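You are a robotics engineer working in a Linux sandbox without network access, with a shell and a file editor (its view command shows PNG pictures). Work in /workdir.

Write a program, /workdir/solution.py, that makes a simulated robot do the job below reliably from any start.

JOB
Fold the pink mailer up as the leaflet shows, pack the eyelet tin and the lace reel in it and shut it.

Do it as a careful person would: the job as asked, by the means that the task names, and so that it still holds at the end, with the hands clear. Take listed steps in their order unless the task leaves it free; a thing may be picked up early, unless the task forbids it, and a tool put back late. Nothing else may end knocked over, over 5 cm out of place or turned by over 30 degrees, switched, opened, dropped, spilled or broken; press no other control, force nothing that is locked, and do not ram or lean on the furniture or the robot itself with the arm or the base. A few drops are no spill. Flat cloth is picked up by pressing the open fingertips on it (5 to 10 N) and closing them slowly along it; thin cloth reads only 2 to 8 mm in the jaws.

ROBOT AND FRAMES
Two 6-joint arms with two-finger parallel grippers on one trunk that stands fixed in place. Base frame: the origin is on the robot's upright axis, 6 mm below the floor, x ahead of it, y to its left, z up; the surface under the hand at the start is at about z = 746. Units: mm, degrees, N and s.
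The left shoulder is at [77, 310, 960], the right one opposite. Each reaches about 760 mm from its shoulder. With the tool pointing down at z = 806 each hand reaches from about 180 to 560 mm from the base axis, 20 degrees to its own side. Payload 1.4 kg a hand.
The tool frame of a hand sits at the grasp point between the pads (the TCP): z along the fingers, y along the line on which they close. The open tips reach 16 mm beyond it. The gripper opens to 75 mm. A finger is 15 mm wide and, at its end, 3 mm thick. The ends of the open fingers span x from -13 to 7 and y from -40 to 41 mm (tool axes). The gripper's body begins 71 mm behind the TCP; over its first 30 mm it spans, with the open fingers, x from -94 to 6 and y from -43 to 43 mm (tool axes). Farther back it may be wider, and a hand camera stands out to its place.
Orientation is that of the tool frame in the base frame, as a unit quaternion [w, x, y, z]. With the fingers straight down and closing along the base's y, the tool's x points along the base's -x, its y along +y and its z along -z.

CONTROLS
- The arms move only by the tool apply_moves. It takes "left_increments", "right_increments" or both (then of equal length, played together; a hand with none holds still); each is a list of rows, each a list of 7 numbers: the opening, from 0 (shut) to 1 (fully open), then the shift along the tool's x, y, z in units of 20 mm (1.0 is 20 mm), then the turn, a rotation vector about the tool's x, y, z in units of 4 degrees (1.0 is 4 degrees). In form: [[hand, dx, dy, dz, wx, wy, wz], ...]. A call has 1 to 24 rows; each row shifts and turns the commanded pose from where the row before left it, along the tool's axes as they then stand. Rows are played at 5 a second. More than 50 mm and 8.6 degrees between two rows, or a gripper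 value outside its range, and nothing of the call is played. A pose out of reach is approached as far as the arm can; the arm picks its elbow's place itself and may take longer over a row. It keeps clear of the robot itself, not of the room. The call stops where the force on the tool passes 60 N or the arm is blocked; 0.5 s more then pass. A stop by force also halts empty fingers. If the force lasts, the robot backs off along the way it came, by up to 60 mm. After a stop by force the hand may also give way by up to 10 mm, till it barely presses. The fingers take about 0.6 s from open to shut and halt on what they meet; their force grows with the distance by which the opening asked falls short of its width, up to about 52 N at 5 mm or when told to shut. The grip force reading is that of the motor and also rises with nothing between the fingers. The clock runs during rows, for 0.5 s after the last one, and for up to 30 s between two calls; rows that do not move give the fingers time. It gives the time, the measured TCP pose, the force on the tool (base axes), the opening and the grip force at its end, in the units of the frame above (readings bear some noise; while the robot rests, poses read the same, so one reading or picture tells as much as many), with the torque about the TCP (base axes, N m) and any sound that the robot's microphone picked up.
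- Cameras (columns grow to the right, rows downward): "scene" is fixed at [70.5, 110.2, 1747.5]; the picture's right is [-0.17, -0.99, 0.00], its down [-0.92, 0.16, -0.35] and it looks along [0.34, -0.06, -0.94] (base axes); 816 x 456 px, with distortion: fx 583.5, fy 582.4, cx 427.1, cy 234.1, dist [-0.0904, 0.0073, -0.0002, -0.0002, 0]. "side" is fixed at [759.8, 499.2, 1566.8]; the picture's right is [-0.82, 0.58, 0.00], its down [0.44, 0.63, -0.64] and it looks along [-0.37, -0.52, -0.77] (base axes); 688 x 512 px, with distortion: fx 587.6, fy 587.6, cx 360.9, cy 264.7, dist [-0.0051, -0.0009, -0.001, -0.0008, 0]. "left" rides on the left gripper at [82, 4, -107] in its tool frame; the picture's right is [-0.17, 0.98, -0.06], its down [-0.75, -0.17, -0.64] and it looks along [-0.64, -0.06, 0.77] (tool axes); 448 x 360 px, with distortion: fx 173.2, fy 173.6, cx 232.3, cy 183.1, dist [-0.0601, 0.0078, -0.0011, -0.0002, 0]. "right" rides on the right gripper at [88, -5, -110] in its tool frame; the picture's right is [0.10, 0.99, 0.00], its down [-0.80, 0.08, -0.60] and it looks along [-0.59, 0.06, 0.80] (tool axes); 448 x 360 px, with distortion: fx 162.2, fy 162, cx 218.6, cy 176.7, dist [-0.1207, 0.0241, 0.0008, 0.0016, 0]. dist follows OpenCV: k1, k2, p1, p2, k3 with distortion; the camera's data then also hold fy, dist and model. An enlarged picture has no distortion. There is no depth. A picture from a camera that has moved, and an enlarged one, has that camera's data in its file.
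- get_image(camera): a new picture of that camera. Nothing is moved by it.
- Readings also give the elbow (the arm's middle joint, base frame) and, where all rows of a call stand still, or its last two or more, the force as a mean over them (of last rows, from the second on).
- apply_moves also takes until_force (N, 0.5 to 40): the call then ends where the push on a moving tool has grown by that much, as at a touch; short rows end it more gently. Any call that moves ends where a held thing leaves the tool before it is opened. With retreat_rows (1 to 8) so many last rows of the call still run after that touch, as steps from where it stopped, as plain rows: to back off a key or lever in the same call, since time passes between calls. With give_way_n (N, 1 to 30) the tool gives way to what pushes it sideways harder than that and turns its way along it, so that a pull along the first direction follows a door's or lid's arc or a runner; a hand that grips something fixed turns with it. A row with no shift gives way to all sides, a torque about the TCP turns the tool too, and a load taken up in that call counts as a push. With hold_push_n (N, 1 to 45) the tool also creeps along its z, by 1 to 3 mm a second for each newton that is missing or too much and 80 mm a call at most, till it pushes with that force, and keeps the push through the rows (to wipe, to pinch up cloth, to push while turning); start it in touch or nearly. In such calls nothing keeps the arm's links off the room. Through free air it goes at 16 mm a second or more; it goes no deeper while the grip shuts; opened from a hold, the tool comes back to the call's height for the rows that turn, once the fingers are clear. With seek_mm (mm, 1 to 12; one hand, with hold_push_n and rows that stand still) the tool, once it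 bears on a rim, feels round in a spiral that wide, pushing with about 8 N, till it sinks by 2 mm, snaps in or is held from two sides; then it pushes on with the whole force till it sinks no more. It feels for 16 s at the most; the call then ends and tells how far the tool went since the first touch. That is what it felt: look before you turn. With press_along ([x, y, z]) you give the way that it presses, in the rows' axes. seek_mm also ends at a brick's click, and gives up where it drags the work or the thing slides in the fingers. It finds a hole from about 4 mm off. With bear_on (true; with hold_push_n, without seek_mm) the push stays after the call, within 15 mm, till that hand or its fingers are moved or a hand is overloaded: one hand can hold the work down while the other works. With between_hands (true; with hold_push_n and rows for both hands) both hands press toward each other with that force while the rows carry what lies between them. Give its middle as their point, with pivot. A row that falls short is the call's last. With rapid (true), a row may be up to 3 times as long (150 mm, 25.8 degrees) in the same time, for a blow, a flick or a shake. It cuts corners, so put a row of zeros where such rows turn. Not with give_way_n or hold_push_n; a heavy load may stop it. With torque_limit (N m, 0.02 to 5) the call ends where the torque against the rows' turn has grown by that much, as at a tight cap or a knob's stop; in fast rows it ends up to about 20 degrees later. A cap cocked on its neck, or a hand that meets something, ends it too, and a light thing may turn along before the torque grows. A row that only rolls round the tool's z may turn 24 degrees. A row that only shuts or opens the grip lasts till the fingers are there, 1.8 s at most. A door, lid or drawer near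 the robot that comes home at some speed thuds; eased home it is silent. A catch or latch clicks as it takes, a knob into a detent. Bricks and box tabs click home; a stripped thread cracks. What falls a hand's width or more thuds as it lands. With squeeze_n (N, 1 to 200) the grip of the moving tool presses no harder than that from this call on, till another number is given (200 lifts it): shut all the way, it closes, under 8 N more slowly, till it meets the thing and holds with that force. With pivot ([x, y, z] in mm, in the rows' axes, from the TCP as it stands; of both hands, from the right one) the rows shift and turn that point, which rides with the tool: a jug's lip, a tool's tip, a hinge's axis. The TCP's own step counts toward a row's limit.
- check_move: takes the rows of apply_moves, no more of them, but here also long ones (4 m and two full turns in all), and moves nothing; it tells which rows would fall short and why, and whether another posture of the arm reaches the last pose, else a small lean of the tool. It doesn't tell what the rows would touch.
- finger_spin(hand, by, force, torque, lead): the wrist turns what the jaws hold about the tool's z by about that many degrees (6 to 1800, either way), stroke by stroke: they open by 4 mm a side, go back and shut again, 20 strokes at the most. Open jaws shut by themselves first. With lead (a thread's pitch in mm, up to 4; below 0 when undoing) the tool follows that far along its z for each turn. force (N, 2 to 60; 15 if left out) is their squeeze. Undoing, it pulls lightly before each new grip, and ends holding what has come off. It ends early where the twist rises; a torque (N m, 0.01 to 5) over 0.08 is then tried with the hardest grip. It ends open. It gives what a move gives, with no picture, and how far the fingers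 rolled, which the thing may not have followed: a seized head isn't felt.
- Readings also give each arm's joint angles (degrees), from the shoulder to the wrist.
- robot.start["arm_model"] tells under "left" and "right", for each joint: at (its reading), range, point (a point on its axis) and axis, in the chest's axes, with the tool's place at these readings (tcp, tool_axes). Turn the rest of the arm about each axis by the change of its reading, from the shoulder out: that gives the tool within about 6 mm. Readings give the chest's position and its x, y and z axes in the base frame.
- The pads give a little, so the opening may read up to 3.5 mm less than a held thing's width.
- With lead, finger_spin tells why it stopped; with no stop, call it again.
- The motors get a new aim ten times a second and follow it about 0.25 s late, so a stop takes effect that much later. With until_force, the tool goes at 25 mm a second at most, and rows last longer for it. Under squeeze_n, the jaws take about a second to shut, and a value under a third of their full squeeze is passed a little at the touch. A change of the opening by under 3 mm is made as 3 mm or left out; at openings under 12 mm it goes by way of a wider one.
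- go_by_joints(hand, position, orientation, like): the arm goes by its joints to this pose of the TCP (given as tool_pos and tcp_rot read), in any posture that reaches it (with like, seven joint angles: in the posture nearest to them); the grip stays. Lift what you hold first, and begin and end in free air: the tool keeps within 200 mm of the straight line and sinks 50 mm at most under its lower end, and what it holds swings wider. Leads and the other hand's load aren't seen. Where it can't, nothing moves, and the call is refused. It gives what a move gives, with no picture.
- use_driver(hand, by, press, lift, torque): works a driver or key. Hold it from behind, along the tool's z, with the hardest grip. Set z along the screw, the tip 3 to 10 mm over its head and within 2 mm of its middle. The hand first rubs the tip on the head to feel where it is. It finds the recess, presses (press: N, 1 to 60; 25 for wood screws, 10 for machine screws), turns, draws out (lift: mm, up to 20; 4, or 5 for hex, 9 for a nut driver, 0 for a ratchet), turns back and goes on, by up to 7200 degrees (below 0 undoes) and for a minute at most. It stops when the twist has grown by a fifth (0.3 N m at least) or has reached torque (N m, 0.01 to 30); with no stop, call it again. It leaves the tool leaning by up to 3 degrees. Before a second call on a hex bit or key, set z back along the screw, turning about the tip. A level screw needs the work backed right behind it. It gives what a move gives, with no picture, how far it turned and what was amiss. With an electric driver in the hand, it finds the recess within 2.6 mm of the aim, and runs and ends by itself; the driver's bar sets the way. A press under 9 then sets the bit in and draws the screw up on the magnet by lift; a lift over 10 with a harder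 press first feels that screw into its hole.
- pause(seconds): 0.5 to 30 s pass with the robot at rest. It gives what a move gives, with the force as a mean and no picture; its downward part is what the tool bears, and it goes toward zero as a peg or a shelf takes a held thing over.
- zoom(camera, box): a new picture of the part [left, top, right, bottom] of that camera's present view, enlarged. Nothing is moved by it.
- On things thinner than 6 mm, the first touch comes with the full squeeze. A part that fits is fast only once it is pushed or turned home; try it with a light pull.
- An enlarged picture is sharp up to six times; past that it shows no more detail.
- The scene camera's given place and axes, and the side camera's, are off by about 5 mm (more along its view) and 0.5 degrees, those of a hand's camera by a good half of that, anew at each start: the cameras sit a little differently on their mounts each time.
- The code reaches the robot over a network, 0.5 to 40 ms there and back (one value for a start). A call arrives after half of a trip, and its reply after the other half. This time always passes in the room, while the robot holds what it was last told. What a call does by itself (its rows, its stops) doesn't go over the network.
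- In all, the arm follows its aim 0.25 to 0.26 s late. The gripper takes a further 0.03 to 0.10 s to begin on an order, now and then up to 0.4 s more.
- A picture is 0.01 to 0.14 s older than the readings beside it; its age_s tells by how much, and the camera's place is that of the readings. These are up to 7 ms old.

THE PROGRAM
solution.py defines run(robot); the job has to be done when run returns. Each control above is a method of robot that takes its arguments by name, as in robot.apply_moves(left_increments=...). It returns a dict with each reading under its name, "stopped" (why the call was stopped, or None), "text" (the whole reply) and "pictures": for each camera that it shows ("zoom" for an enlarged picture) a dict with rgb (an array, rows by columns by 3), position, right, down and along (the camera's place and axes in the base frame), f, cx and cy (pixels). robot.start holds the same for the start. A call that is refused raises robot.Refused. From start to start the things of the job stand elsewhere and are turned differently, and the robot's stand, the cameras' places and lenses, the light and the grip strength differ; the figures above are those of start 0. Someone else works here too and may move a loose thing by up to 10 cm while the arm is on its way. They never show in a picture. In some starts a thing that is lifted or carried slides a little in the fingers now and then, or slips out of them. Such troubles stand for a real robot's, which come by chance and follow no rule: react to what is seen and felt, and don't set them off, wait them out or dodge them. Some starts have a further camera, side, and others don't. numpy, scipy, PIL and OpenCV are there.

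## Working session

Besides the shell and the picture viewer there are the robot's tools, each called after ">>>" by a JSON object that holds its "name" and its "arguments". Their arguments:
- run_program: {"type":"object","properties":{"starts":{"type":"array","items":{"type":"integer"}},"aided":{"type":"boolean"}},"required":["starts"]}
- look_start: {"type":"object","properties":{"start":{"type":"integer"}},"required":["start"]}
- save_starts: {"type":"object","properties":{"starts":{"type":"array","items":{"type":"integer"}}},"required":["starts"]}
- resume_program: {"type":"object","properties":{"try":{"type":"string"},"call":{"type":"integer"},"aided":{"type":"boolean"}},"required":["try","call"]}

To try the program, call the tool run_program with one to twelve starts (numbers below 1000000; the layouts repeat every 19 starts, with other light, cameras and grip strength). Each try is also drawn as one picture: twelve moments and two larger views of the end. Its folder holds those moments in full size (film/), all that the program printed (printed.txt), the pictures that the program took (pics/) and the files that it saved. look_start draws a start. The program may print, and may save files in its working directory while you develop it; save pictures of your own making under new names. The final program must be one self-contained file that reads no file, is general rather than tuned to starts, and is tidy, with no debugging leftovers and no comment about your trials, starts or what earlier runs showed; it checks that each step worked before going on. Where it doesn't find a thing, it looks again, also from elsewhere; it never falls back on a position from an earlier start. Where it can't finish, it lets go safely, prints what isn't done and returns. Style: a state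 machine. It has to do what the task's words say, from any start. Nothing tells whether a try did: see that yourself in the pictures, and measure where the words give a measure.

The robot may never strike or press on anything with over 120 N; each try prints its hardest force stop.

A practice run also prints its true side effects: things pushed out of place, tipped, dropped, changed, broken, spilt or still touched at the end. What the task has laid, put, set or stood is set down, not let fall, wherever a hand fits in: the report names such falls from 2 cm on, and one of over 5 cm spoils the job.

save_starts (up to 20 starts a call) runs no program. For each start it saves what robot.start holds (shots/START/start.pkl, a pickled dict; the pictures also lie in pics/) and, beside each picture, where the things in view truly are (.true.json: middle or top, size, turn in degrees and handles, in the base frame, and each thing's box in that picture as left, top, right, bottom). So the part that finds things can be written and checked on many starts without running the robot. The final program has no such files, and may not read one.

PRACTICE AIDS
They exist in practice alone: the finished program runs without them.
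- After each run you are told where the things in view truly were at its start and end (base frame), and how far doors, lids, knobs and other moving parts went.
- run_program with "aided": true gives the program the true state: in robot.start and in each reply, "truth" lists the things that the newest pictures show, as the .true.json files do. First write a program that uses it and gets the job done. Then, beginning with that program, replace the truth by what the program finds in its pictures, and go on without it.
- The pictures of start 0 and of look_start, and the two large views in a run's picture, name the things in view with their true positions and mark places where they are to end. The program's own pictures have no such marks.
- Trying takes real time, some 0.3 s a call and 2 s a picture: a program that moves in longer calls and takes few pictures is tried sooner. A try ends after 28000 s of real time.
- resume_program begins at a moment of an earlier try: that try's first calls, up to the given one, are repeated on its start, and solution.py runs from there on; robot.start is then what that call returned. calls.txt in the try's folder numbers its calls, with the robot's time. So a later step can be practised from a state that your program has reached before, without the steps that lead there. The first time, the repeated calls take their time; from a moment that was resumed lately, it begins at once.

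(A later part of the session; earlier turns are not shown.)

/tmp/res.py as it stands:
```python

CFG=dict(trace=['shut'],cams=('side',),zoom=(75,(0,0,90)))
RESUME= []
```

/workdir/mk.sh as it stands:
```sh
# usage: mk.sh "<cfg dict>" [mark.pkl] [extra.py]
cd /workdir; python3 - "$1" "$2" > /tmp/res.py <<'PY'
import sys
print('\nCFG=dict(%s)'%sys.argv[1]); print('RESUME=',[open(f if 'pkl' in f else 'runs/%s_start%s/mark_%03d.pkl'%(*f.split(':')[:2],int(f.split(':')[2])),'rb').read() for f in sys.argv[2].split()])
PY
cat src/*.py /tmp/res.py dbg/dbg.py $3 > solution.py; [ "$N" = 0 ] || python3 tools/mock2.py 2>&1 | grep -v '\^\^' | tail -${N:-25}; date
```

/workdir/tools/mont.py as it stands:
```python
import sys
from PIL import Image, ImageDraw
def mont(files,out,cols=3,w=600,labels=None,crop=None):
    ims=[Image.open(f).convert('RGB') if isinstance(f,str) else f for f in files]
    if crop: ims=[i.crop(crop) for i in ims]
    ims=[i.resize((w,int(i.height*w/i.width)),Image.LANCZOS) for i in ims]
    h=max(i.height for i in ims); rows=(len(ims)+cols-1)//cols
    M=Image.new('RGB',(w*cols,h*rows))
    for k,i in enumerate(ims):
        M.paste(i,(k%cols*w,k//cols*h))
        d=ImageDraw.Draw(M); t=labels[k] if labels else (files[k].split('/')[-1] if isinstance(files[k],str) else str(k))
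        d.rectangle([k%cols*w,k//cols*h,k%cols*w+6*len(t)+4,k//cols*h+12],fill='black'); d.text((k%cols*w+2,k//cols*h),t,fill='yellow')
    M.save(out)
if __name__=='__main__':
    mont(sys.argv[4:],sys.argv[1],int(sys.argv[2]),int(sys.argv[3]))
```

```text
truly, at the start (base frame, mm): pink mailer middle [290.0, 125.0, 746.0], turned -91.0 degrees; eyelet tin middle [420.0, -139.0, 753.0], turned 141.0 degrees; pink mailer inside top [294.0, 125.0, 748.0], turned -91.0 degrees; lace reel middle [412.0, 330.0, 754.0], turned 23.0 degrees; pink mailer right outer wall middle [287.0, 16.0, 746.0], turned to -0.0 degrees (shut 90.0, open 0.0); pink mailer right wall top middle [287.0, -18.0, 746.0], turned to -0.0 degrees (shut 90.0, open 0.0); pink mailer right inner wall middle [286.0, -51.0, 746.0], turned to -0.0 degrees (shut 90.0, open 0.0); pink mailer right front ear middle [210.0, 30.0, 746.0], turned to -0.0 degrees (shut 90.0, open 0.0); pink mailer right back ear middle [366.0, 27.0, 746.0], turned to 0.0 degrees (shut 90.0, open 0.0); pink mailer left inner wall middle [294.0, 300.0, 746.0], turned to -0.0 degrees (shut 90.0, open 0.0); pink mailer left wall top middle [294.0, 267.0, 746.0], turned to -0.0 degrees (shut 90.0, open 0.0); pink mailer left back ear middle [370.0, 219.0, 746.0], turned to 0.0 degrees (shut 90.0, open 0.0); pink mailer front wall middle [211.0, 127.0, 746.0], turned to 0.0 degrees (shut 90.0, open 0.0); pink mailer left outer wall middle [293.0, 234.0, 746.0], turned to -0.0 degrees (shut 90.0, open 0.0); pink mailer back wall middle [370.0, 123.0, 746.0], turned to -0.0 degrees (shut 90.0, open 0.0); pink mailer left lid wing middle [449.0, 210.0, 746.0], turned to 0.0 degrees (shut 90.0, open 0.0)
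truly, at the end (base frame, mm): pink mailer middle [394.0, -26.0, 746.0], turned -91.0 degrees; eyelet tin middle [395.0, -58.0, 756.0], turned -179.0 degrees; pink mailer inside top [398.0, -26.0, 748.0], turned -91.0 degrees; lace reel middle [393.0, 2.0, 757.0], turned 13.0 degrees; yellow baby t-shirt middle [423.0, -325.0, 766.0], its own corners (two of the hem, then the upper outer ends) [[385.0, -417.0, 746.0], [430.0, -390.0, 766.0], [535.0, -378.0, 748.0], [363.0, -246.0, 746.0]], the middle of its top edge [516.0, -332.0, 753.0], 26% lying open; pink mailer left wall top middle [395.0, 49.0, 807.0], turned to 94.8 degrees (shut 90.0, open 0.0); pink mailer right wall top middle [392.0, -101.0, 807.0], turned to 88.5 degrees (shut 90.0, open 0.0); pink mailer left outer wall middle [395.0, 52.0, 777.0], turned to 89.6 degrees (shut 90.0, open 0.0); pink mailer right outer wall middle [392.0, -105.0, 777.0], turned to 89.6 degrees (shut 90.0, open 0.0); pink mailer left back ear middle [422.0, 48.0, 775.0], turned to 89.5 degrees (shut 90.0, open 0.0); pink mailer right back ear middle [419.0, -102.0, 775.0], turned to 90.0 degrees (shut 90.0, open 0.0); pink mailer left inner wall middle [395.0, 45.0, 777.0], turned to 84.5 degrees (shut 90.0, open 0.0); pink mailer right inner wall middle [392.0, -97.0, 778.0], turned to 90.9 degrees (shut 90.0, open 0.0); pink mailer left lid wing middle [397.0, 40.0, 783.0], turned to 93.5 degrees (shut 90.0, open 0.0); pink mailer left front ear middle [367.0, 50.0, 775.0], turned to 89.5 degrees (shut 90.0, open 0.0); pink mailer right lid wing middle [394.0, -90.0, 783.0], turned to 98.9 degrees (shut 90.0, open 0.0)
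truly, parts that move: pink mailer right outer wall turns from 90 (shut) to 0 (open) degrees: -0 at the start, -0 to 90.7 on the way, 89.6 at the end; pink mailer right wall top turns from 90 (shut) to 0 (open) degrees: -0 at the start, -0 to 98.6 on the way, 88.5 at the end; pink mailer right inner wall turns from 90 (shut) to 0 (open) degrees: -0 at the start, -0 to 109.8 on the way, 90.9 at the end; pink mailer right front ear turns from 90 (shut) to 0 (open) degrees: -0 at the start, -16.4 to 172 on the way, 90 at the end; pink mailer right back ear turns from 90 (shut) to 0 (open) degrees: 0 at the start, 0 to 172 on the way, 90 at the end; pink mailer left inner wall turns from 90 (shut) to 0 (open) degrees: -0 at the start, -0.1 to 109.3 on the way, 84.5 at the end; pink mailer left wall top turns from 90 (shut) to 0 (open) degrees: -0 at the start, -0.1 to 95.3 on the way, 94.8 at the end; pink mailer left back ear turns from 90 (shut) to 0 (open) degrees: 0 at the start, 0 to 172 on the way, 89.5 at the end
left: [] front=89 back=91 lid=92 flap=88 lfe=90 lbe=90 lw=94 lo=90 lt=95 li=84 rfe=90 rbe=90 rw=99 ro=90 rt=88 ri=91

start 47: the program ran to its end; ended at 1069 s after 510 calls; force stops 0; side effects: none; picture: runs/100_start47/film.png
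truly, at the start (base frame, mm): pink mailer middle [330.0, -178.0, 737.0], turned -107.0 degrees; eyelet tin middle [513.0, -26.0, 744.0], turned 96.0 degrees; pink mailer inside top [334.0, -179.0, 739.0], turned -107.0 degrees; lace reel middle [499.0, -405.0, 745.0], turned -115.0 degrees; board rest middle [364.0, 350.0, 741.0], turned -30.0 degrees; spacer strip middle [400.0, 349.0, 746.0], turned -11.0 degrees; spacer strip middle [409.0, 410.0, 747.0], turned 0.0 degrees; spacer strip middle [402.0, 312.0, 744.0], turned -24.0 degrees; spacer strip middle [418.0, 438.0, 747.0], turned -11.0 degrees; yellow baby t-shirt middle [284.0, -576.0, 757.0], its own corners (two of the hem, then the upper outer ends) [[209.0, -641.0, 737.0], [261.0, -637.0, 758.0], [360.0, -672.0, 739.0], [266.0, -478.0, 737.0]], the middle of its top edge [363.0, -621.0, 744.0], 26% lying open; spacer strip middle [427.0, 482.0, 738.0], turned -11.0 degrees; book page middle [415.0, 206.0, 749.0], turned -120.0 degrees; board rest middle [453.0, 184.0, 741.0], turned -120.0 degrees; book back board middle [551.0, 365.0, 758.0], turned -101.0 degrees; thumb nut middle [539.0, 267.0, 741.0], turned 104.0 degrees; pink mailer right inner wall middle [278.0, -346.0, 737.0], turned to -0.0 degrees (shut 90.0, open 0.0)
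truly, at the end (base frame, mm): pink mailer middle [370.0, 8.0, 737.0], turned -89.0 degrees; eyelet tin middle [368.0, -26.0, 747.0], turned 0.0 degrees; pink mailer inside top [374.0, 8.0, 739.0], turned -89.0 degrees; lace reel middle [371.0, 34.0, 748.0], turned -107.0 degrees; book page middle [415.0, 206.0, 749.0], turned -120.0 degrees; spacer strip middle [402.0, 312.0, 744.0], turned -24.0 degrees; board rest middle [453.0, 184.0, 741.0], turned -120.0 degrees; spacer strip middle [400.0, 349.0, 746.0], turned -11.0 degrees; board rest middle [364.0, 350.0, 741.0], turned -30.0 degrees; book page middle [490.0, 163.0, 749.0], turned -120.0 degrees; pink mailer left wall top middle [369.0, 83.0, 798.0], turned to 94.8 degrees (shut 90.0, open 0.0); pink mailer right wall top middle [372.0, -68.0, 798.0], turned to 88.6 degrees (shut 90.0, open 0.0); pink mailer left outer wall middle [369.0, 86.0, 768.0], turned to 89.6 degrees (shut 90.0, open 0.0); thumb nut middle [539.0, 267.0, 741.0], turned 104.0 degrees; pink mailer left back ear middle [396.0, 83.0, 766.0], turned to 89.4 degrees (shut 90.0, open 0.0); pink mailer right outer wall middle [372.0, -71.0, 768.0], turned to 89.5 degrees (shut 90.0, open 0.0)
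truly, parts that move: pink mailer right inner wall turns from 90 (shut) to 0 (open) degrees: -0 at the start, -0 to 109.7 on the way, 90.7 at the end; pink mailer right wall top turns from 90 (shut) to 0 (open) degrees: -0 at the start, -0 to 98.2 on the way, 88.6 at the end; pink mailer right outer wall turns from 90 (shut) to 0 (open) degrees: -0 at the start, -0 to 90.7 on the way, 89.5 at the end; pink mailer right front ear turns from 90 (shut) to 0 (open) degrees: -0 at the start, -24 to 172 on the way, 89.4 at the end; pink mailer right back ear turns from 90 (shut) to 0 (open) degrees: 0 at the start, 0 to 172 on the way, 89.4 at the end; pink mailer left inner wall turns from 90 (shut) to 0 (open) degrees: -0 at the start, -0 to 110.4 on the way, 84.4 at the end; pink mailer left wall top turns from 90 (shut) to 0 (open) degrees: -0 at the start, -0 to 96.5 on the way, 94.8 at the end; pink mailer left outer wall turns from 90 (shut) to 0 (open) degrees: -0 at the start, -0.1 to 91.1 on the way, 89.6 at the end
left: [] front=89 back=91 lid=92 flap=88 lfe=89 lbe=89 lw=98 lo=90 lt=95 li=84 rfe=89 rbe=89 rw=93 ro=90 rt=89 ri=91

start 31: the program ran to its end; ended at 442 s after 199 calls; force stops 0; side effects: none; picture: runs/100_start31/film.png
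truly, at the start (base frame, mm): pink mailer middle [338.0, -62.0, 732.0], turned -134.0 degrees; eyelet tin middle [591.0, 62.0, 738.0], turned 179.0 degrees; pink mailer inside top [341.0, -65.0, 733.0], turned -134.0 degrees; lace reel middle [296.0, -293.0, 740.0], turned -140.0 degrees; spacer strip middle [371.0, 462.0, 739.0], turned 16.0 degrees; spacer strip middle [399.0, 409.0, 739.0], turned -16.0 degrees; spacer strip middle [423.0, 499.0, 743.0], turned -15.0 degrees; board rest middle [416.0, 516.0, 736.0], turned 18.0 degrees; spacer strip middle [406.0, 566.0, 743.0], turned -47.0 degrees; spacer strip middle [387.0, 364.0, 732.0], turned -15.0 degrees; pink mailer right lid wing middle [390.0, -235.0, 732.0], turned to 0.0 degrees (shut 90.0, open 0.0); pink mailer right back ear middle [328.0, -185.0, 732.0], turned to 0.0 degrees (shut 90.0, open 0.0); book page middle [379.0, 266.0, 744.0], turned -105.0 degrees; book back board middle [551.0, 417.0, 753.0], turned -105.0 degrees; board rest middle [421.0, 255.0, 735.0], turned -105.0 degrees; pink mailer right inner wall middle [217.0, -189.0, 732.0], turned to -0.0 degrees (shut 90.0, open 0.0)
truly, at the end (base frame, mm): pink mailer middle [341.0, -68.0, 732.0], turned -132.0 degrees; eyelet tin middle [617.0, 165.0, 738.0], turned 164.0 degrees; pink mailer inside top [344.0, -70.0, 733.0], turned -132.0 degrees; lace reel middle [296.0, -293.0, 740.0], turned -140.0 degrees; book page middle [379.0, 266.0, 744.0], turned -105.0 degrees; pink mailer right lid wing middle [398.0, -239.0, 732.0], turned to 0.0 degrees (shut 90.0, open 0.0); board rest middle [421.0, 255.0, 735.0], turned -105.0 degrees; book page middle [462.0, 244.0, 744.0], turned -105.0 degrees; pink mailer right back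 ear middle [343.0, -181.0, 752.0], turned to 68.3 degrees (shut 90.0, open 0.0); pink mailer left front ear middle [347.0, 56.0, 732.0], turned to 0.1 degrees (shut 90.0, open 0.0); pink mailer left inner wall middle [459.0, 63.0, 732.0], turned to -0.0 degrees (shut 90.0, open 0.0); pink mailer left wall top middle [437.0, 39.0, 732.0], turned to -0.0 degrees (shut 90.0, open 0.0); pink mailer lid middle [458.0, -173.0, 732.0], turned to 0.0 degrees (shut 90.0, open 0.0); pink mailer left outer wall middle [414.0, 13.0, 732.0], turned to 0.1 degrees (shut 90.0, open 0.0); pink mailer tuck flap middle [513.0, -223.0, 732.0], turned to -0.0 degrees (shut 90.0, open 0.0); thumb nut middle [552.0, 201.0, 736.0], turned 52.0 degrees
truly, parts that move: pink mailer right lid wing turns from 90 (shut) to 0 (open) degrees: 0 at the start, 0 to 0 on the way, 0 at the end; pink mailer right back ear turns from 90 (shut) to 0 (open) degrees: 0 at the start, 0 to 131.6 on the way, 68.3 at the end; pink mailer right inner wall turns from 90 (shut) to 0 (open) degrees: -0 at the start, -0 to -0 on the way, -0 at the end; pink mailer left inner wall turns from 90 (shut) to 0 (open) degrees: -0 at the start, -0 to -0 on the way, -0 at the end; pink mailer left wall top turns from 90 (shut) to 0 (open) degrees: -0 at the start, -0 to -0 on the way, -0 at the end; pink mailer left outer wall turns from 90 (shut) to 0 (open) degrees: -0 at the start, -0 to 0.2 on the way, 0.1 at the end; pink mailer left back ear turns from 90 (shut) to 0 (open) degrees: 0 at the start, 0 to 0.2 on the way, 0.1 at the end; pink mailer left front ear turns from 90 (shut) to 0 (open) degrees: -0 at the start, -0 to 0.1 on the way, 0.1 at the end
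left: ['fold a first ear'] rbe=68

start 25: the program ran to its end; ended at 1100 s after 513 calls; force stops 0; side effects: none; picture: runs/100_start25/film.png
truly, at the start (base frame, mm): pink mailer middle [429.0, 142.0, 742.0], turned -77.0 degrees; eyelet tin middle [597.0, 7.0, 749.0], turned 24.0 degrees; pink mailer inside top [433.0, 143.0, 743.0], turned -77.0 degrees; lace reel middle [538.0, 385.0, 750.0], turned 135.0 degrees; spacer strip middle [252.0, 566.0, 749.0], turned 37.0 degrees; spacer strip middle [285.0, 539.0, 751.0], turned 12.0 degrees; spacer strip middle [264.0, 632.0, 751.0], turned 13.0 degrees; book page middle [319.0, 449.0, 754.0], turned -77.0 degrees; board rest middle [275.0, 635.0, 745.0], turned 24.0 degrees; spacer strip middle [244.0, 673.0, 751.0], turned 6.0 degrees; board rest middle [364.0, 460.0, 746.0], turned -77.0 degrees; yellow baby t-shirt middle [543.0, -305.0, 762.0], its own corners (two of the hem, then the upper outer ends) [[501.0, -395.0, 742.0], [546.0, -370.0, 762.0], [651.0, -362.0, 743.0], [486.0, -223.0, 741.0]], the middle of its top edge [634.0, -314.0, 748.0], 26% lying open; book page middle [410.0, 470.0, 754.0], turned -77.0 degrees; spacer strip middle [244.0, 724.0, 751.0], turned 13.0 degrees; book back board middle [406.0, 664.0, 762.0], turned -77.0 degrees; pink mailer left inner wall middle [388.0, 313.0, 742.0], turned to -0.0 degrees (shut 90.0, open 0.0)
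truly, at the end (base frame, mm): pink mailer middle [385.0, -25.0, 742.0], turned -94.0 degrees; eyelet tin middle [385.0, -60.0, 752.0], turned -4.0 degrees; pink mailer inside top [389.0, -25.0, 743.0], turned -94.0 degrees; lace reel middle [388.0, -1.0, 753.0], turned 113.0 degrees; yellow baby t-shirt middle [537.0, -298.0, 761.0], its own corners (two of the hem, then the upper outer ends) [[484.0, -386.0, 743.0], [536.0, -363.0, 762.0], [643.0, -367.0, 744.0], [489.0, -216.0, 741.0]], the middle of its top edge [630.0, -318.0, 748.0], 27% lying open; pink mailer left wall top middle [391.0, 50.0, 803.0], turned to 94.8 degrees (shut 90.0, open 0.0); pink mailer right wall top middle [379.0, -100.0, 803.0], turned to 80.8 degrees (shut 90.0, open 0.0); pink mailer left outer wall middle [391.0, 54.0, 773.0], turned to 89.6 degrees (shut 90.0, open 0.0); pink mailer left lid wing middle [388.0, 39.0, 790.0], turned to 98.7 degrees (shut 90.0, open 0.0); pink mailer left back ear middle [418.0, 48.0, 771.0], turned to 89.4 degrees (shut 90.0, open 0.0); pink mailer left inner wall middle [390.0, 46.0, 773.0], turned to 84.5 degrees (shut 90.0, open 0.0); pink mailer left front ear middle [363.0, 52.0, 771.0], turned to 89.4 degrees (shut 90.0, open 0.0); pink mailer right back ear middle [406.0, -102.0, 771.0], turned to 89.4 degrees (shut 90.0, open 0.0); pink mailer right outer wall middle [379.0, -103.0, 773.0], turned to 89.6 degrees (shut 90.0, open 0.0); pink mailer right inner wall middle [379.0, -96.0, 774.0], turned to 98.4 degrees (shut 90.0, open 0.0); pink mailer right lid wing middle [378.0, -87.0, 790.0], turned to 100.3 degrees (shut 90.0, open 0.0)
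truly, parts that move: pink mailer left inner wall turns from 90 (shut) to 0 (open) degrees: -0 at the start, -0 to 108.3 on the way, 84.5 at the end; pink mailer left wall top turns from 90 (shut) to 0 (open) degrees: -0 at the start, -0.1 to 96.1 on the way, 94.8 at the end; pink mailer left front ear turns from 90 (shut) to 0 (open) degrees: -0 at the start, -26.3 to 172 on the way, 89.4 at the end; pink mailer left outer wall turns from 90 (shut) to 0 (open) degrees: -0 at the start, -0 to 91.5 on the way, 89.6 at the end; pink mailer left back ear turns from 90 (shut) to 0 (open) degrees: 0 at the start, 0 to 172 on the way, 89.4 at the end; pink mailer left lid wing turns from 90 (shut) to 0 (open) degrees: 0 at the start, 0 to 166.7 on the way, 98.7 at the end; pink mailer back wall turns from 90 (shut) to 0 (open) degrees: -0 at the start, -0 to 91.3 on the way, 90.8 at the end; pink mailer lid turns from 90 (shut) to 0 (open) degrees: -0 at the start, -3.3 to 79.4 on the way, 79.4 at the end
left: [] front=89 back=91 lid=79 flap=98 lfe=89 lbe=89 lw=99 lo=90 lt=95 li=84 rfe=89 rbe=89 rw=100 ro=90 rt=81 ri=98
```

```bash
cd /workdir; python3 tools/sum.py 100_start31; python3 tools/sum.py 100_start37 330; python3 tools/sum.py 100_start26 200 460;  python3 tools/sum.py 100_start25 330
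```

```text
## 100_start31 left: ['fold a first ear'] rbe=68
0 find blank (331,-68,-44) reel 0.96 [288 -299] 1 tin 0.74 [584 57] -1; 58 move eyelet tin aside | L h-1 l30 w42 a0 to [610 160] 4 tin 0.82 [582 53] -1 err [-2 -4] (331,-68,-44); 69 fold a first ear | ((R,(40,65),25,0),0) (332,-68,-44) lbe=-1 rbe=62; 87 fold a first ear | ((R,(40,65),25,0),0) (334,-69,-44) lbe=0 rbe=63; 103 fold a first ear | ((R,(40,65),25,0),0) (334,-70,-43) lbe=-2 rbe=68; 119 fold a first ear | ((R,(40,65),25,0),0) (333,-70,-43) lbe=0 rbe=68; 135 fold a first ear | ((R,(40,65),25,0),0) (334,-72,-43) lbe=0 rbe=68; 151 fold a first ear | ((R,(40,65),25,0),0) (334,-72,-42) lbe=-2 rbe=71 | (360,-30,0); 167 fold a first ear | ((R,(40,65),25,0),0) (333,-73,-42) lbe=-1 rbe=72 | (360,-30,0); 183 fold a first ear | ((R,(40,65),25,0),0) (334,-74,-42) lbe=0 rbe=72 TRUE flap=-0; 199 end
## 100_start37 left: ['pack the eyelet tin'] front=89 back=89 lfe=89 lbe=90 lo=90 lt=80 li=99 rfe=89 rbe=89 ro=90 rt=88 ri=91
332 press R tab home [click] (380,-44,0) back=91; 341 pack eyelet tin | L h66 l35 w44 a10 tin 0.78 [522 193] 54 err [3 1] !! L fingers missed eyelet tin in pick_up (344,-76,9) tin LOST; 353 seek (345,-76,9); 360 pack eyelet tin | L h54 l35 w44 a0 m=-27 | L h54 l30 w44 a0 to [500 230] 9 (344,-76,9) tin 0.78 [500 230] -9 err [4 -1]; 371 pack eyelet tin | L h-9 l35 w46 a0 m=-28 tin 0.76 [500 229] 170 err [4 -2] !! L hand would come too near chest in carry_low>over (345,-76,9); 385 pack eyelet tin | L h-10 l35 w42 a0 m=-28 !! L hand would come too near chest in carry_low>over (345,-77,9); 399 pack eyelet tin | L h-11 l35 w42 a0 m=-28 tin 0.75 [499 231] 172 err [4 -2] !! L hand would come too near chest in carry_low>over (345,-76,9); 413 pack eyelet tin | L h-8 l35 w44 a0 m=-28 tin 0.75 [497 231] 172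 err [3 -2] !! L hand would come too near chest in carry_low>over (345,-76,9); 427 pack eyelet tin | L h-8 l35 w43 a0 m=-29 tin 0.74 [498 231] 169 err [4 -2] !! L hand would come too near chest in carry_low>over (346,-75,9); 441 end
## 100_start26 left: ['lock the left inner wall'] front=85 back=84 lid=4 flap=37 lfe=102 lbe=97 lo=43 lt=11 li=77 rfe=99 rbe=82
205 lift front (329,-19,21) base=-2 front=46 back=38; 217 seek (329,-19,21) flap=-2 tin 0.68 [492 76] 123 err [-2 6] | (390,-30,0); 232 move eyelet tin aside | L h-57 l45 w39 a0 to [530 170] 6 m=-19 !! L fingers missed eyelet tin in pick_up (345,-88,36) base=31 flap=40 TRUE front=44 lw=0 POSE [8 -1 27] -0 tilt 33 tin LOST; 244 seek (346,-88,36) POSE [9 -1 27] -1 tilt 33; 269 seek (346,-88,36) POSE [8 -0 27] -1 tilt 33; 294 seek (347,-88,36) TRUE lw=0 POSE [7 0 27] -1 tilt 33; 319 set base down (346,-89,36) base=-1 TRUE lid=4 lw=0; 325 seek (345,-89,36) TRUE lid=4 lw=0 tin 0.69 [495 68] 139 err [-3 4] | (360,-50,0); 340 move eyelet tin aside | L h-41 l10 w37 a0 to [530 170] 6 m=-5 (298,-144,29) base=36 lid=8 POSE [9 -1 30] 0 tilt 37 tin 0.83 [530 170] -15 err [-1 4]; 351 set base down (290,-146,24) base=-1 | (390,-30,0); 362 shift | (R,0) (392,-33,-0); 370 steady back (390,-34,-2) back=36 rw=4 | (410,-50,-5) m=9; 381 shift | (R,0) (410,-50,-4); 389 stand front up (410,-51,-4) front=85 lfe=-8 rfe=-8; 400 fold R front ear (408,-49,-4) rfe=101; 419 fold L front ear (410,-51,-4) lfe=103; 439 raise L outer (410,-56,-5) lo=50 lt=44 li=9 | (390,-30,-5) m=9; 456 shift | (R,None) (394,-31,-5)
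## 100_start25 left: [] front=89 back=91 lid=79 flap=98 lfe=89 lbe=89 lw=99 lo=90 lt=95 li=84 rfe=89 rbe=89 rw=100 ro=90 rt=81 ri=98
337 raise R outer (394,1,4) rbe=101 ro=59 rt=49 ri=10 TRUE lw=0 rw=1 ro=51; 354 lock R inner [click] (389,6,4) back=92 ro=92 rt=71 ri=2 TRUE rw=-0; 368 pack eyelet tin | R h-15 l35 w42 a0 m=6 tin 0.74 [561 -430] 168 err [-3 -3] (390,5,4) TRUE rw=-0; 382 pack lace reel | L h15 l35 w53 a0 reel 0.92 [536 394] -3 err [4 -1] (389,5,4); 396 fold L wing (388,6,4) lw=110 TRUE lw=99; 414 fold R wing (384,5,4) rw=112 TRUE lw=99 rw=100; 434 crease tuck flap (382,10,5) flap=61 lw=98 TRUE rw=100 MATCH 0.80 | (390,-30,-5); 446 shift | (L,None) (384,-32,-5) MATCH 0.79; 455 shut lid [stopped in row 3 (R hand): held thing L tool; (371,-31,-4) lid=77 flap=107 lbe=101; 499 press lid home (374,-22,-4) lid=80; 506 make lid stay down (379,-16,-4) lid=84 POSE [3 -1 0] 1 tilt 0; 513 end
```

```bash
cd /workdir && cat p.sh; head -20 runs/100_start31/log.txt | cut -c1-200; ls runs/100_start31/pics | sed -n 25,50p | tr '\n' ' '; sed -n 68,90p runs/100_start31/calls.txt | cut -c1-200
```

```text
# usage: p.sh dir cols w pattern first count
cd /workdir; python3 tools/mont.py v/m.png $2 $3 $(ls runs/$1*/pics/*.png | grep -E "$4" | tail -n $5 | head -n ${6:-99})
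MARK 0 find the blank t=0
fit left [0.5 1.1 0.8 0.9 1.  0.7 0.4 0.2 0.7 0.4 0.6] [ 0.3 -0.8  0.9  1.3  0.7  0.4]
fit right [0.7 0.7 0.2 0.4 0.3 0.3 0.6 0.5 0.4 0.4 0.3] [ 0.  -0.2  0.6 -2.3  1.1  1.4]
W [-7.  -6.5 -0.3] [331.1 -67.8 731.7] -44
  see 58 (331,-68,-44) 
  thing 58 reel 0.96 [ 288. -299.] 1
  thing 58  tin 0.74 [584.  57.] -1
MARK 58 move the eyelet tin aside t=58
  choose set_aside left h-1 l30 w42 a0 to [610. 160.] 4 m=10 0s
  thing 61  tin 0.82 [582.  53.] -1 err [-2. -4.]
  see 69 (331,-68,-44) 
  thing 69  tin 0.82 [610. 160.] -14
MARK 69 fold a first ear t=79
  choose fold_first_ear (('right', (40, 65), 25, 0), 0) m=10 0s
  see 87 (332,-68,-44) lbe=-1 rbe=62
MARK 87 fold a first ear t=126
  choose fold_first_ear (('right', (40, 65), 25, 0), 0) m=10 1s
  see 103 (334,-69,-44) lbe=0 rbe=63
MARK 103 fold a first ear t=171
  choose fold_first_ear (('right', (40, 65), 25, 0), 0) m=10 0s
020_left.json 020_left.png 022_left.json 022_left.png 025_left.json 025_left.png 027_left.json 027_left.png 029_left.json 029_left.png 032_zoom.json 032_zoom.png 034_right.json 034_right.png 037_right.json 037_right.png 039_right.json 039_right.png 041_right.json 041_right.png 043_right.json 043_right.png 046_right.json 046_right.png 048_right.json 048_right.png 68 78.9 s get_image
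69 78.9 s get_image
70 87.7 s apply_moves
71 88.7 s apply_moves
72 92.4 s apply_moves
73 94.2 s apply_moves
74 96.1 s apply_moves
75 97.2 s apply_moves
76 98.4 s apply_moves
77 99.5 s apply_moves
78 102.8 s apply_moves
79 104.5 s apply_moves
80 109.5 s apply_moves
81 116.0 s pause
82 120.2 s apply_moves
83 125.7 s apply_moves
84 125.7 s zoom
85 125.8 s zoom
86 125.8 s get_image
87 125.8 s get_image
88 135.7 s apply_moves
89 136.9 s apply_moves
90 140.6 s apply_moves
```

View /workdir/runs/100_start31/film.png

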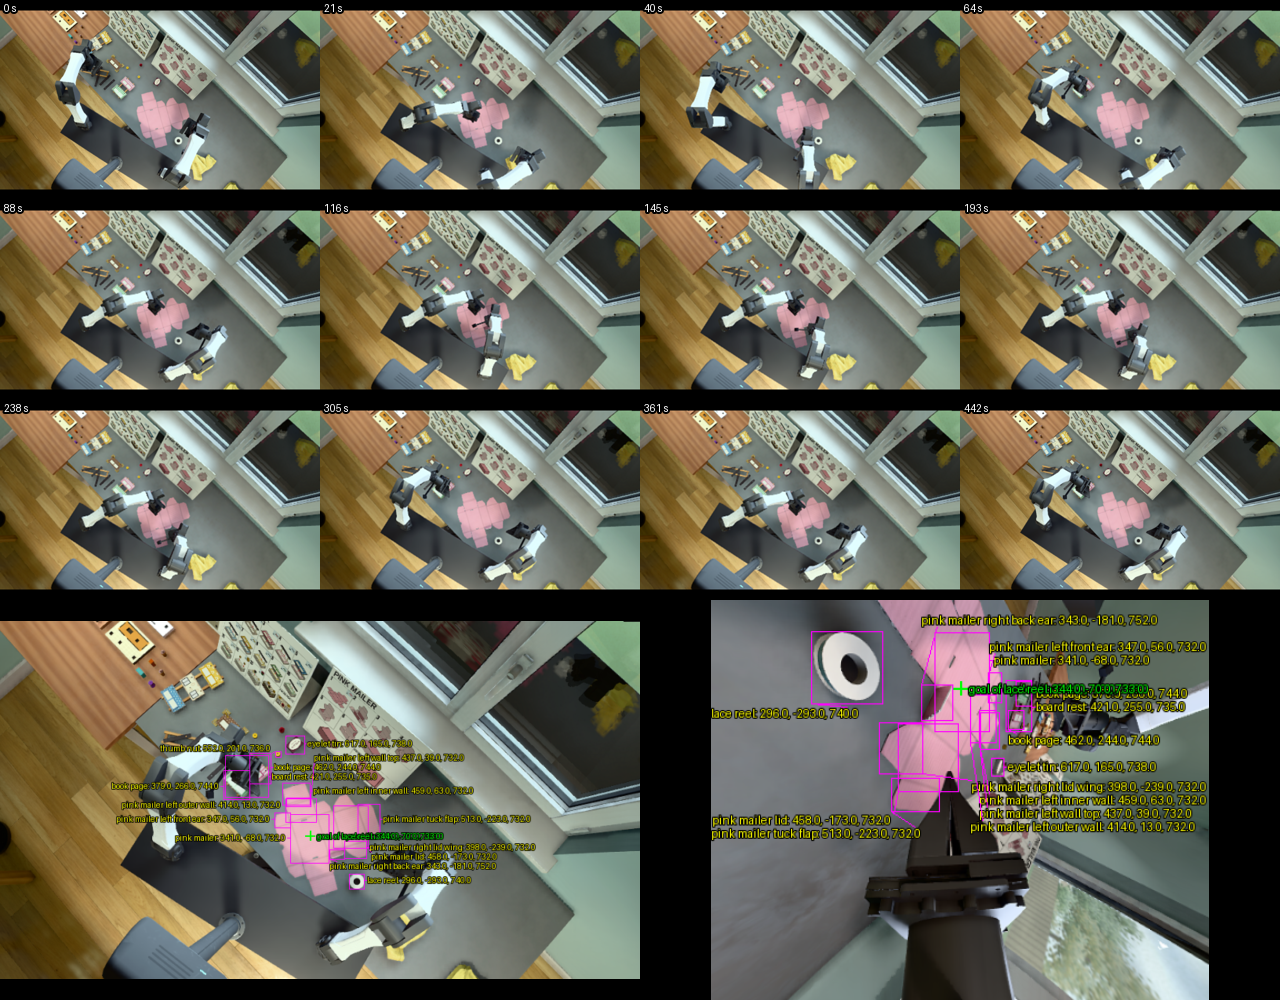

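```bash
cd /workdir && N=0 sh mk.sh "trace=['first'],once=['first'],cams=('side',),zoom=(60,(75,-75,20)),fine=dict(push_over=3)" "100:31:69"
```

```text
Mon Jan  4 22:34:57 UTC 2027
```

>>> {"name": "resume_program", "arguments": {"try": "100_start31", "call": 69, "aided": true}}

```text
start 31: the program ran to its end; ended at 130 s after 51 calls; force stops 0; side effects: none; picture: runs/101_start31/film.png
truly, at the start (base frame, mm): pink mailer middle [338.0, -62.0, 732.0], turned -134.0 degrees; eyelet tin middle [591.0, 62.0, 738.0], turned 179.0 degrees; pink mailer inside top [341.0, -65.0, 733.0], turned -134.0 degrees; lace reel middle [296.0, -293.0, 740.0], turned -140.0 degrees; spacer strip middle [371.0, 462.0, 739.0], turned 16.0 degrees; spacer strip middle [399.0, 409.0, 739.0], turned -16.0 degrees; spacer strip middle [423.0, 499.0, 743.0], turned -15.0 degrees; board rest middle [416.0, 516.0, 736.0], turned 18.0 degrees; spacer strip middle [406.0, 566.0, 743.0], turned -47.0 degrees; spacer strip middle [387.0, 364.0, 732.0], turned -15.0 degrees; pink mailer right lid wing middle [390.0, -235.0, 732.0], turned to 0.0 degrees (shut 90.0, open 0.0); pink mailer right back ear middle [328.0, -185.0, 732.0], turned to 0.0 degrees (shut 90.0, open 0.0); book page middle [379.0, 266.0, 744.0], turned -105.0 degrees; book back board middle [551.0, 417.0, 753.0], turned -105.0 degrees; board rest middle [421.0, 255.0, 735.0], turned -105.0 degrees; pink mailer right inner wall middle [217.0, -189.0, 732.0], turned to -0.0 degrees (shut 90.0, open 0.0)
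truly, at the end (base frame, mm): pink mailer middle [339.0, -62.0, 732.0], turned -134.0 degrees; eyelet tin middle [617.0, 165.0, 738.0], turned 164.0 degrees; pink mailer inside top [342.0, -65.0, 733.0], turned -134.0 degrees; lace reel middle [296.0, -293.0, 740.0], turned -140.0 degrees; book page middle [379.0, 266.0, 744.0], turned -105.0 degrees; pink mailer right lid wing middle [392.0, -235.0, 732.0], turned to 0.0 degrees (shut 90.0, open 0.0); board rest middle [421.0, 255.0, 735.0], turned -105.0 degrees; book page middle [462.0, 244.0, 744.0], turned -105.0 degrees; pink mailer right back ear middle [336.0, -178.0, 750.0], turned to 56.4 degrees (shut 90.0, open 0.0); pink mailer left front ear middle [349.0, 62.0, 732.0], turned to 0.0 degrees (shut 90.0, open 0.0); pink mailer left inner wall middle [460.0, 66.0, 732.0], turned to -0.0 degrees (shut 90.0, open 0.0); pink mailer left wall top middle [437.0, 42.0, 732.0], turned to -0.0 degrees (shut 90.0, open 0.0); pink mailer lid middle [453.0, -170.0, 732.0], turned to 0.0 degrees (shut 90.0, open 0.0); pink mailer tuck flap middle [507.0, -221.0, 732.0], turned to -0.0 degrees (shut 90.0, open 0.0); pink mailer left outer wall middle [414.0, 17.0, 732.0], turned to 0.0 degrees (shut 90.0, open 0.0); spacer strip middle [387.0, 364.0, 732.0], turned -15.0 degrees
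truly, parts that move: pink mailer right lid wing turns from 90 (shut) to 0 (open) degrees: 0 at the start, 0 to 0 on the way, 0 at the end; pink mailer right back ear turns from 90 (shut) to 0 (open) degrees: 0 at the start, 0 to 115 on the way, 56.4 at the end; pink mailer right inner wall turns from 90 (shut) to 0 (open) degrees: -0 at the start, -0 to -0 on the way, -0 at the end; pink mailer left inner wall turns from 90 (shut) to 0 (open) degrees: -0 at the start, -0 to -0 on the way, -0 at the end; pink mailer left wall top turns from 90 (shut) to 0 (open) degrees: -0 at the start, -0 to -0 on the way, -0 at the end; pink mailer left outer wall turns from 90 (shut) to 0 (open) degrees: -0 at the start, -0 to -0 on the way, 0 at the end; pink mailer left back ear turns from 90 (shut) to 0 (open) degrees: 0 at the start, 0 to 0 on the way, 0 at the end; pink mailer left front ear turns from 90 (shut) to 0 (open) degrees: -0 at the start, -0 to -0 on the way, 0 at the end
```

```bash
cd /workdir && cut -c1-150 runs/101*/log.txt
```

```text
MARK 69 fold a first ear t=79
  choose fold_first_ear (('right', (40, 65), 25, 0), 0) m=10 0s
fold_bac l 40,65,1 off -6,0,-5 F 0.0,0.0,-17.0 w44 |     ==  72 [-0. -0.  0.] 0  
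lift_edg r 64,-128,5 off 1,-0,3 F 0.0,0.0,0.0 w0 |     ==  74 [-0. -0.  0.] 0  
lift_edg r 64,-124,-2 off 1,-4,0 F 0.0,0.0,-6.0 w0 |     ==  76 [-0. -0.  0.] 0  
lift_edg l 40,65,1 off -6,-0,-5 F 0.0,-3.5,-17.0 w44 | r 64,-118,-3 off 4,3,2 F 0.0,7.0,-3.0 w0 |     ==  78 [0. 1. 0.] 1  
lift_edg l 40,65,1 off -6,-0,-5 F -0.0,-3.5,-17.0 w44 | r 64,-116,12 off 3,4,-1 F -0.0,7.1,-0.9 w0 |     ==  80 [0. 1. 0.] 1  rbe=16
lift_edg l 40,65,1 off -6,-0,-5 F -0.0,-3.2,-17.0 w44 | r 64,-111,24 off 3,3,-2 F 0.0,6.5,-3.0 w0 |     ==  82 [0. 1. 0.] 1  rbe=33
lift_edg l 40,65,1 off -6,0,-5 F 0.0,-3.0,-17.0 w44 | r 64,-106,29 off 3,3,-2 F 0.0,5.9,-4.0 w0 |     ==  84 [0. 1. 0.] 1  rbe=41
  fine l [34. 66. -4.] w44 r [  70. -112.   49.] w0     ==  86 [0. 1. 0.] 1  rbe=16
  fine l [34. 66. -4.] w44 r [  70. -117.   55.] w0     ==  88 [0. 1. 0.] 1  rbe=16
  fine l [34. 66. -4.] w44 r [  71. -124.   39.] w0     ==  90 [0. 1. 0.] 1  rbe=16
push_ove r 72,-129,10 off 2,3,2 F 0.0,0.0,0.0 w0 |     ==  92 [0. 1. 0.] 1  rbe=16
  fine l [34. 66. -4.] w44 r [  72. -124.   11.] w0     ==  94 [0. 1. 0.] 1  rbe=16
push_ove r 72,-119,10 off 4,3,2 F -0.0,4.0,0.0 w0 |     ==  96 [0. 1. 0.] 1  rbe=16
  fine l [34. 66. -4.] w44 r [  75. -111.   14.] w0     ==  98 [0. 1. 0.] 1  rbe=30
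  fine l [34. 67. -4.] w44 r [  75. -103.   24.] w0     ==  100 [0. 1. 0.] 1  rbe=47
  fine l [34. 67. -4.] w44 r [ 75. -87.  34.] w0     ==  102 [0. 1. 0.] 1  rbe=73
  fine l [34. 67. -4.] w44 r [ 77. -55.  40.] w0     ==  104 [0. 1. 0.] 1  rbe=115
  fine l [34. 66. -4.] w44 r [ 80. -33.  32.] w0     ==  106 [0. 1. 0.] 1  rbe=56
  fine l [34. 67. -4.] w44 r [ 79. -33.  14.] w0     ==  108 [0. 1. 0.] 1  rbe=56
  fine l [34. 66. -4.] w44 r [ 77. -38.   1.] w0     ==  110 [0. 1. 0.] 1  rbe=56
push_ove r 72,-40,5 off 5,2,-4 F 0.0,0.6,-5.8 w0 |     ==  112 [0. 1. 0.] 1  rbe=56
fold_bac r 181,-145,130 off -1,-2,-0 F 0.0,0.0,0.0 w0 |     ==  115 [0. 1. 0.] 1  rbe=56
  see 120 (332,-68,-44) lbe=-2 rbe=61
  thing 120 reel 0.95 [ 288. -299.] -1
  thing 120  tin 0.82 [610. 160.] -14
MARK 120 end t=130
```

```bash
cd /workdir && sh p.sh 101 4 300 '(096|098|100|102|104|106|108|110)_zoom' 8; grep -n "ear" src/b_card.py
```

```text
25:        ear = [(52.5, 75), (52.5, 116), (56, 120), (92.5, 120), (107.5, 94.5), (108, 75)]
28:            ('front ear', 'front', 75, [(-x, y) for x, y in ear]),
29:            ('back ear', 'back', 75, ear),
```

View /workdir/v/m.png

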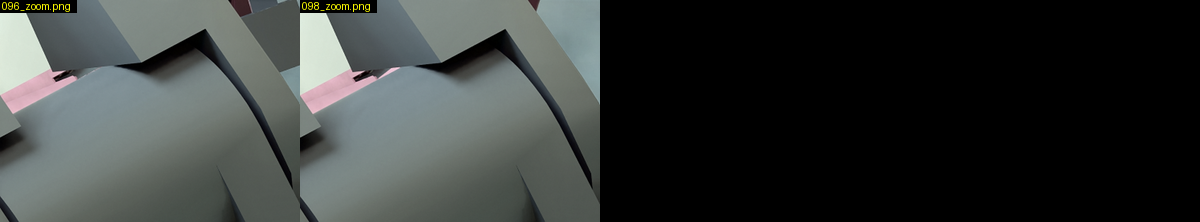

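```bash
cd /workdir && grep -h -B3 -A3 "TROUBLE" runs/100_start37/log.txt | head -12 | cut -c1-200; grep -h -B4 -A3 "TROUBLE" runs/100_start26/log.txt | head -12 | cut -c1-200;  N=0 sh mk.sh "once=['pack','aside']" ""; python3 tools/mock2.py runs/100_start37/mark_341.pkl; python3 tools/mock2.py runs/100_start26/mark_232.pkl; sed -n 60,114p src/c_utable.py; grep -h "choose \(pack_grasp\|set_aside\)" runs/100*/log.txt runs/093*/log.txt | awk '{print $6}' | sort | uniq -c | tr '\n' ' '
```

```text
  choose pack_grasp left h66 l35 w44 a10 m=10 0s
  thing 344  tin 0.78 [522. 193.] 54 err [3. 1.]
pack the eyelet tin: the left fingers missed the eyelet tin
TROUBLE 0.0 24.8 [('pack', 'pick_up(job, name, grasp)'), ('pick_up', "raise Trouble(f'the {arm.hand} fingers missed the {name}')")]
  see 353 (344,-76,9)  TRUE rfe=89 rbe=89
  thing 353  tin LOST
MARK 353 look for the things t=757
--
  choose pack_grasp left h-9 l35 w46 a0 m=-28 0s
  thing 374  tin 0.76 [500. 229.] 170 err [ 4. -2.]
pack the eyelet tin: the left hand would come too near the chest
TROUBLE 44.5 74.5 [('pack', 'carry_low(job, name, grasp, *beside(job.mailer, grasp.hand))'), ('carry_low', 'over(arm, start + share * (place - start), grasp.heading + share * (he'), ('over', 'arm.to(p
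MARK 132 move the eyelet tin aside t=278
  choose set_aside left h-55 l20 w40 a0 to [550. 170.] 6 m=10 0s
  thing 135  tin 0.82 [487.  95.] 123
move the eyelet tin aside: the eyelet tin is no longer where it lay
TROUBLE 74.6 24.4 [('set_aside', 'pick_up(job, name, grasp)'), ('pick_up', "raise Trouble(f'the {name} is no longer where it lay')")]
  see 142 (350,-28,-1) 
  thing 142  tin LOST
MARK 142 look for the things t=299
--
MARK 172 move the eyelet tin aside t=327
  choose set_aside left h33 l10 w54 a0 to [550. 170.] 6 m=-16 1s
  thing 175  tin 0.35 [487.  66.] 89 err [-6. -3.]
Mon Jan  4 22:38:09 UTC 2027
pack the eyelet tin
  choose pack_grasp left h66 l35 w44 a10 m=10 0s
  warn pack:1935 pick_up:1839 {'l left wing!': 2}
  warn pack:1937 carry_out:1857 {'l left wing': 0}
  warn look:2352 look:975 {'l left front ear': 1, 'l left top': 2, 'l left inner': 2, 'l right inner': -1}
end
mock time 23
  choose best_spot (390,-30,0) m=10 0s
move the eyelet tin aside
  choose set_aside left h-57 l45 w39 a0 to [530. 170.] 6 m=-19 1s
  warn set_aside:1908 pick_up:1839 {'l lid!': -1, 'l lid': -1}
  warn set_aside:1908 pick_up:1846 {'l flap': -1, 'l left wing': -1}
  warn set_aside:1908 pick_up:1849 {'l low': 2}
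  warn set_aside:1910 put_down:1866 carry_out:1857 {'l clutter': -2}
end
mock time 15

    def inset(self, points):
        return self.look_up(self.from_edge, points)


def oval(half_length, half_width):
    angles = np.radians(np.arange(0, 360, 9))
    round_one = np.column_stack([np.cos(angles), np.sin(angles), 0 * angles])
    return round_one * (half_length, half_width, 0), unit(round_one * (half_width, half_length, 0))


# Outlines on a thing's top: points, outward normals, and whether it gets brighter (1), darker (-1) or either outward.
MARKINGS = {
    'lace reel': [(*oval(11.3, 11.3), 1), (*oval(25.8, 25.8), -1)],
    'eyelet tin': [(*oval(27.5, 18), -1), (*rim_of(vec((30, 21, 0), (-30, 21, 0), (-30, -21, 0), (30, -21, 0))), 0)],
}


def edge_ways(normals):
    """An edge's direction with its sense, and without it."""
    x, y = normals[..., 0], normals[..., 1]
    return np.stack([x, y, x * x - y * y, 2 * x * y], -1)


def marking(name, yaw, scale):
    """Points on a thing's outlines, and weights on the edge ways that are expected there."""
    rotation = turn(yaw * EZ).T
    weights = [edge_ways(normals @ rotation) * (sense, sense, 1 - abs(sense), 1 - abs(sense)) / (2 * len(normals))
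               for _, normals, sense in MARKINGS[name]]
    return scale * np.vstack([points for points, *_ in MARKINGS[name]]) @ rotation, np.vstack(weights)


def find_thing(view, table, name, middle=vec(470, 0), reach=560):
    """The best match for a thing within reach of a place. One that stands free counts for more."""
    plan = Plan(np.maximum(middle[:2] - reach, (120, -600)), np.minimum(middle[:2] + reach, (820, 600)), 2)
    top = table.height + THING_HEIGHT
    slope = slopes(np.log(sample(view.rgb[..., 1], plan.pixels(view, top)) + 20))
    steep = np.linalg.norm(slope, axis=-1, keepdims=True)
    ways = (edge_ways(unit(slope)) * steep / (steep + 0.02)).astype('f4')
    ring = cv2.circle(np.zeros((65, 65), 'f4'), (32, 32), 28, 1, 6)
    crowded = cv2.filter2D(sample(table.clutter, TABLE_PLAN.cells(plan.xy)).astype('f4'), -1, 0.3 * ring / ring.sum())
    found = []
    for yaw in range(0, 180, 12) if 'tin' in name else [0]:
        points, weights = marking(name, yaw, 1)
        template = np.zeros((41, 41, 4), 'f4')
        np.add.at(template, tuple(np.round(points[:, :2] / 2).astype(int).T + 20), weights)
        _, match, _, (column, row) = cv2.minMaxLoc(cv2.matchTemplate(ways, template, cv2.TM_CCORR) - crowded[20:-20, 20:-20])
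        found.append((match, *plan.xy[row + 20, column + 20], yaw, 1))

    def score(x):
        points, weights = marking(name, x[2], np.clip(x[3], 0.88, 1.12))
        return (sample(ways, plan.cells(points[:, :2] + x[:2])) * weights).sum() - sample(crowded, plan.cells([x]))[0]

    x = climb(score, vec(*max(found)[1:]), vec(1, 1, 3, 0.04), 10)
    return Thing(score(x), vec(*x[:2], table.height), x[2], np.clip(x[3], 0.88, 1.12))
      2 w37       1 w38       7 w39       6 w40       5 w41      15 w42       5 w43       7 w44       5 w46       8 w47      14 w48       4 w49       3 w50       5 w51       4 w52       4 w53       2 w54       1 w60       1 w61 
```

```bash
cd /workdir && python3 tools/sum.py 100_start26 100 204;  python3 tools/sum.py 100_start26 457; sed -n 341,352p runs/100_start37/calls.txt | tr '\n' ';'; python3 tools/mont.py v/m.png 3 420 runs/100_start37/pics/{339_zoom,344_left,351_zoom}.png runs/100_start26/pics/{135_left,140_zoom,175_left}.png
```

```text
## 100_start26 left: ['lock the left inner wall'] front=85 back=84 lid=4 flap=37 lfe=102 lbe=97 lo=43 lt=11 li=77 rfe=99 rbe=82
102 raise back (309,-55,12) back=20 | (350,-30,0); 113 shift | (L,0) (350,-28,-0) lbe=92; 121 raise back (350,-29,-1) back=37 | (320,-30,20); 132 move eyelet tin aside | L h-55 l20 w40 a0 to [550 170] 6 !! eyelet tin is no longer where it lay in pick_up (350,-28,-1) tin LOST; 142 seek (350,-28,-1); 157 seek (350,-29,-1) tin 0.68 [489 75] 123 err [-4 6] | (320,-30,20); 172 move eyelet tin aside | L h33 l10 w54 a0 to [550 170] 6 m=-16 tin 0.35 [487 66] 89 err [-6 -3] !! eyelet tin is no longer where it lay in pick_up (350,-28,-1) tin LOST; 182 seek (350,-28,-1) | (320,-30,20); 197 shift | (L,0) (321,-25,20)
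## 100_start26 left: ['lock the left inner wall'] front=85 back=84 lid=4 flap=37 lfe=102 lbe=97 lo=43 lt=11 li=77 rfe=99 rbe=82
465 lock L inner (388,-32,-3) back=89 rfe=107 TRUE rfe=98 rbe=75 tilt 1 !! Ls do not close in roll_side_wall (406,-35,-15) back=42 lo=47 lt=40 li=62; 484 lock L inner (404,-35,-15) back=89 rw=22 TRUE rbe=74 rw=-1 tilt 1 !! Ls do not close in roll_side_wall (394,-45,-8) back=44 lfe=93 lo=45 lt=23 li=74; 503 lock L inner (389,-46,-7) back=89 rfe=115 TRUE rfe=98 tilt 1 !! Ls do not close in roll_side_wall (376,-61,1) back=43 lo=48 lt=18 li=76 | (400,-30,0); 522 shift | (R,None) (401,-32,-0) | (400,-30,0); 531 lock L inner (397,-33,2) back=89 TRUE rbe=75 ro=1 POSE [-0 -3 0] -0 tilt 1 !! Ls do not close in roll_side_wall (397,-46,3) back=44 lfe=101 lo=48 lt=24 li=78 | (400,-30,0); 550 lock L inner (392,-46,3) back=89 TRUE rbe=74 ro=1 tilt 1 !! Ls do not close in roll_side_wall (389,-58,4) back=45 lo=36 lt=47 li=47 TRUE lw=-1; 569 end
341 729.5 s get_image;342 735.0 s apply_moves;343 738.7 s apply_moves;344 738.7 s get_image;345 739.7 s apply_moves;346 747.4 s apply_moves;347 750.4 s apply_moves;348 753.6 s apply_moves;349 757.2 s apply_moves;350 757.2 s zoom;351 757.3 s zoom;352 757.3 s get_image;Traceback (most recent call last):
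  File "/workdir/tools/mont.py", line 15, in <module>
    mont(sys.argv[4:],sys.argv[1],int(sys.argv[2]),int(sys.argv[3]))
    ~~~~^^^^^^^^^^^^^^^^^^^^^^^^^^^^^^^^^^^^^^^^^^^^^^^^^^^^^^^^^^^^
  File "/workdir/tools/mont.py", line 4, in mont
    ims=[Image.open(f).convert('RGB') if isinstance(f,str) else f for f in files]
         ~~~~~~~~~~^^^
    fp = builtins.open(filename, "rb")
FileNotFoundError: [Errno 2] No such file or directory: 'runs/100_start37/pics/344_left.png'
```

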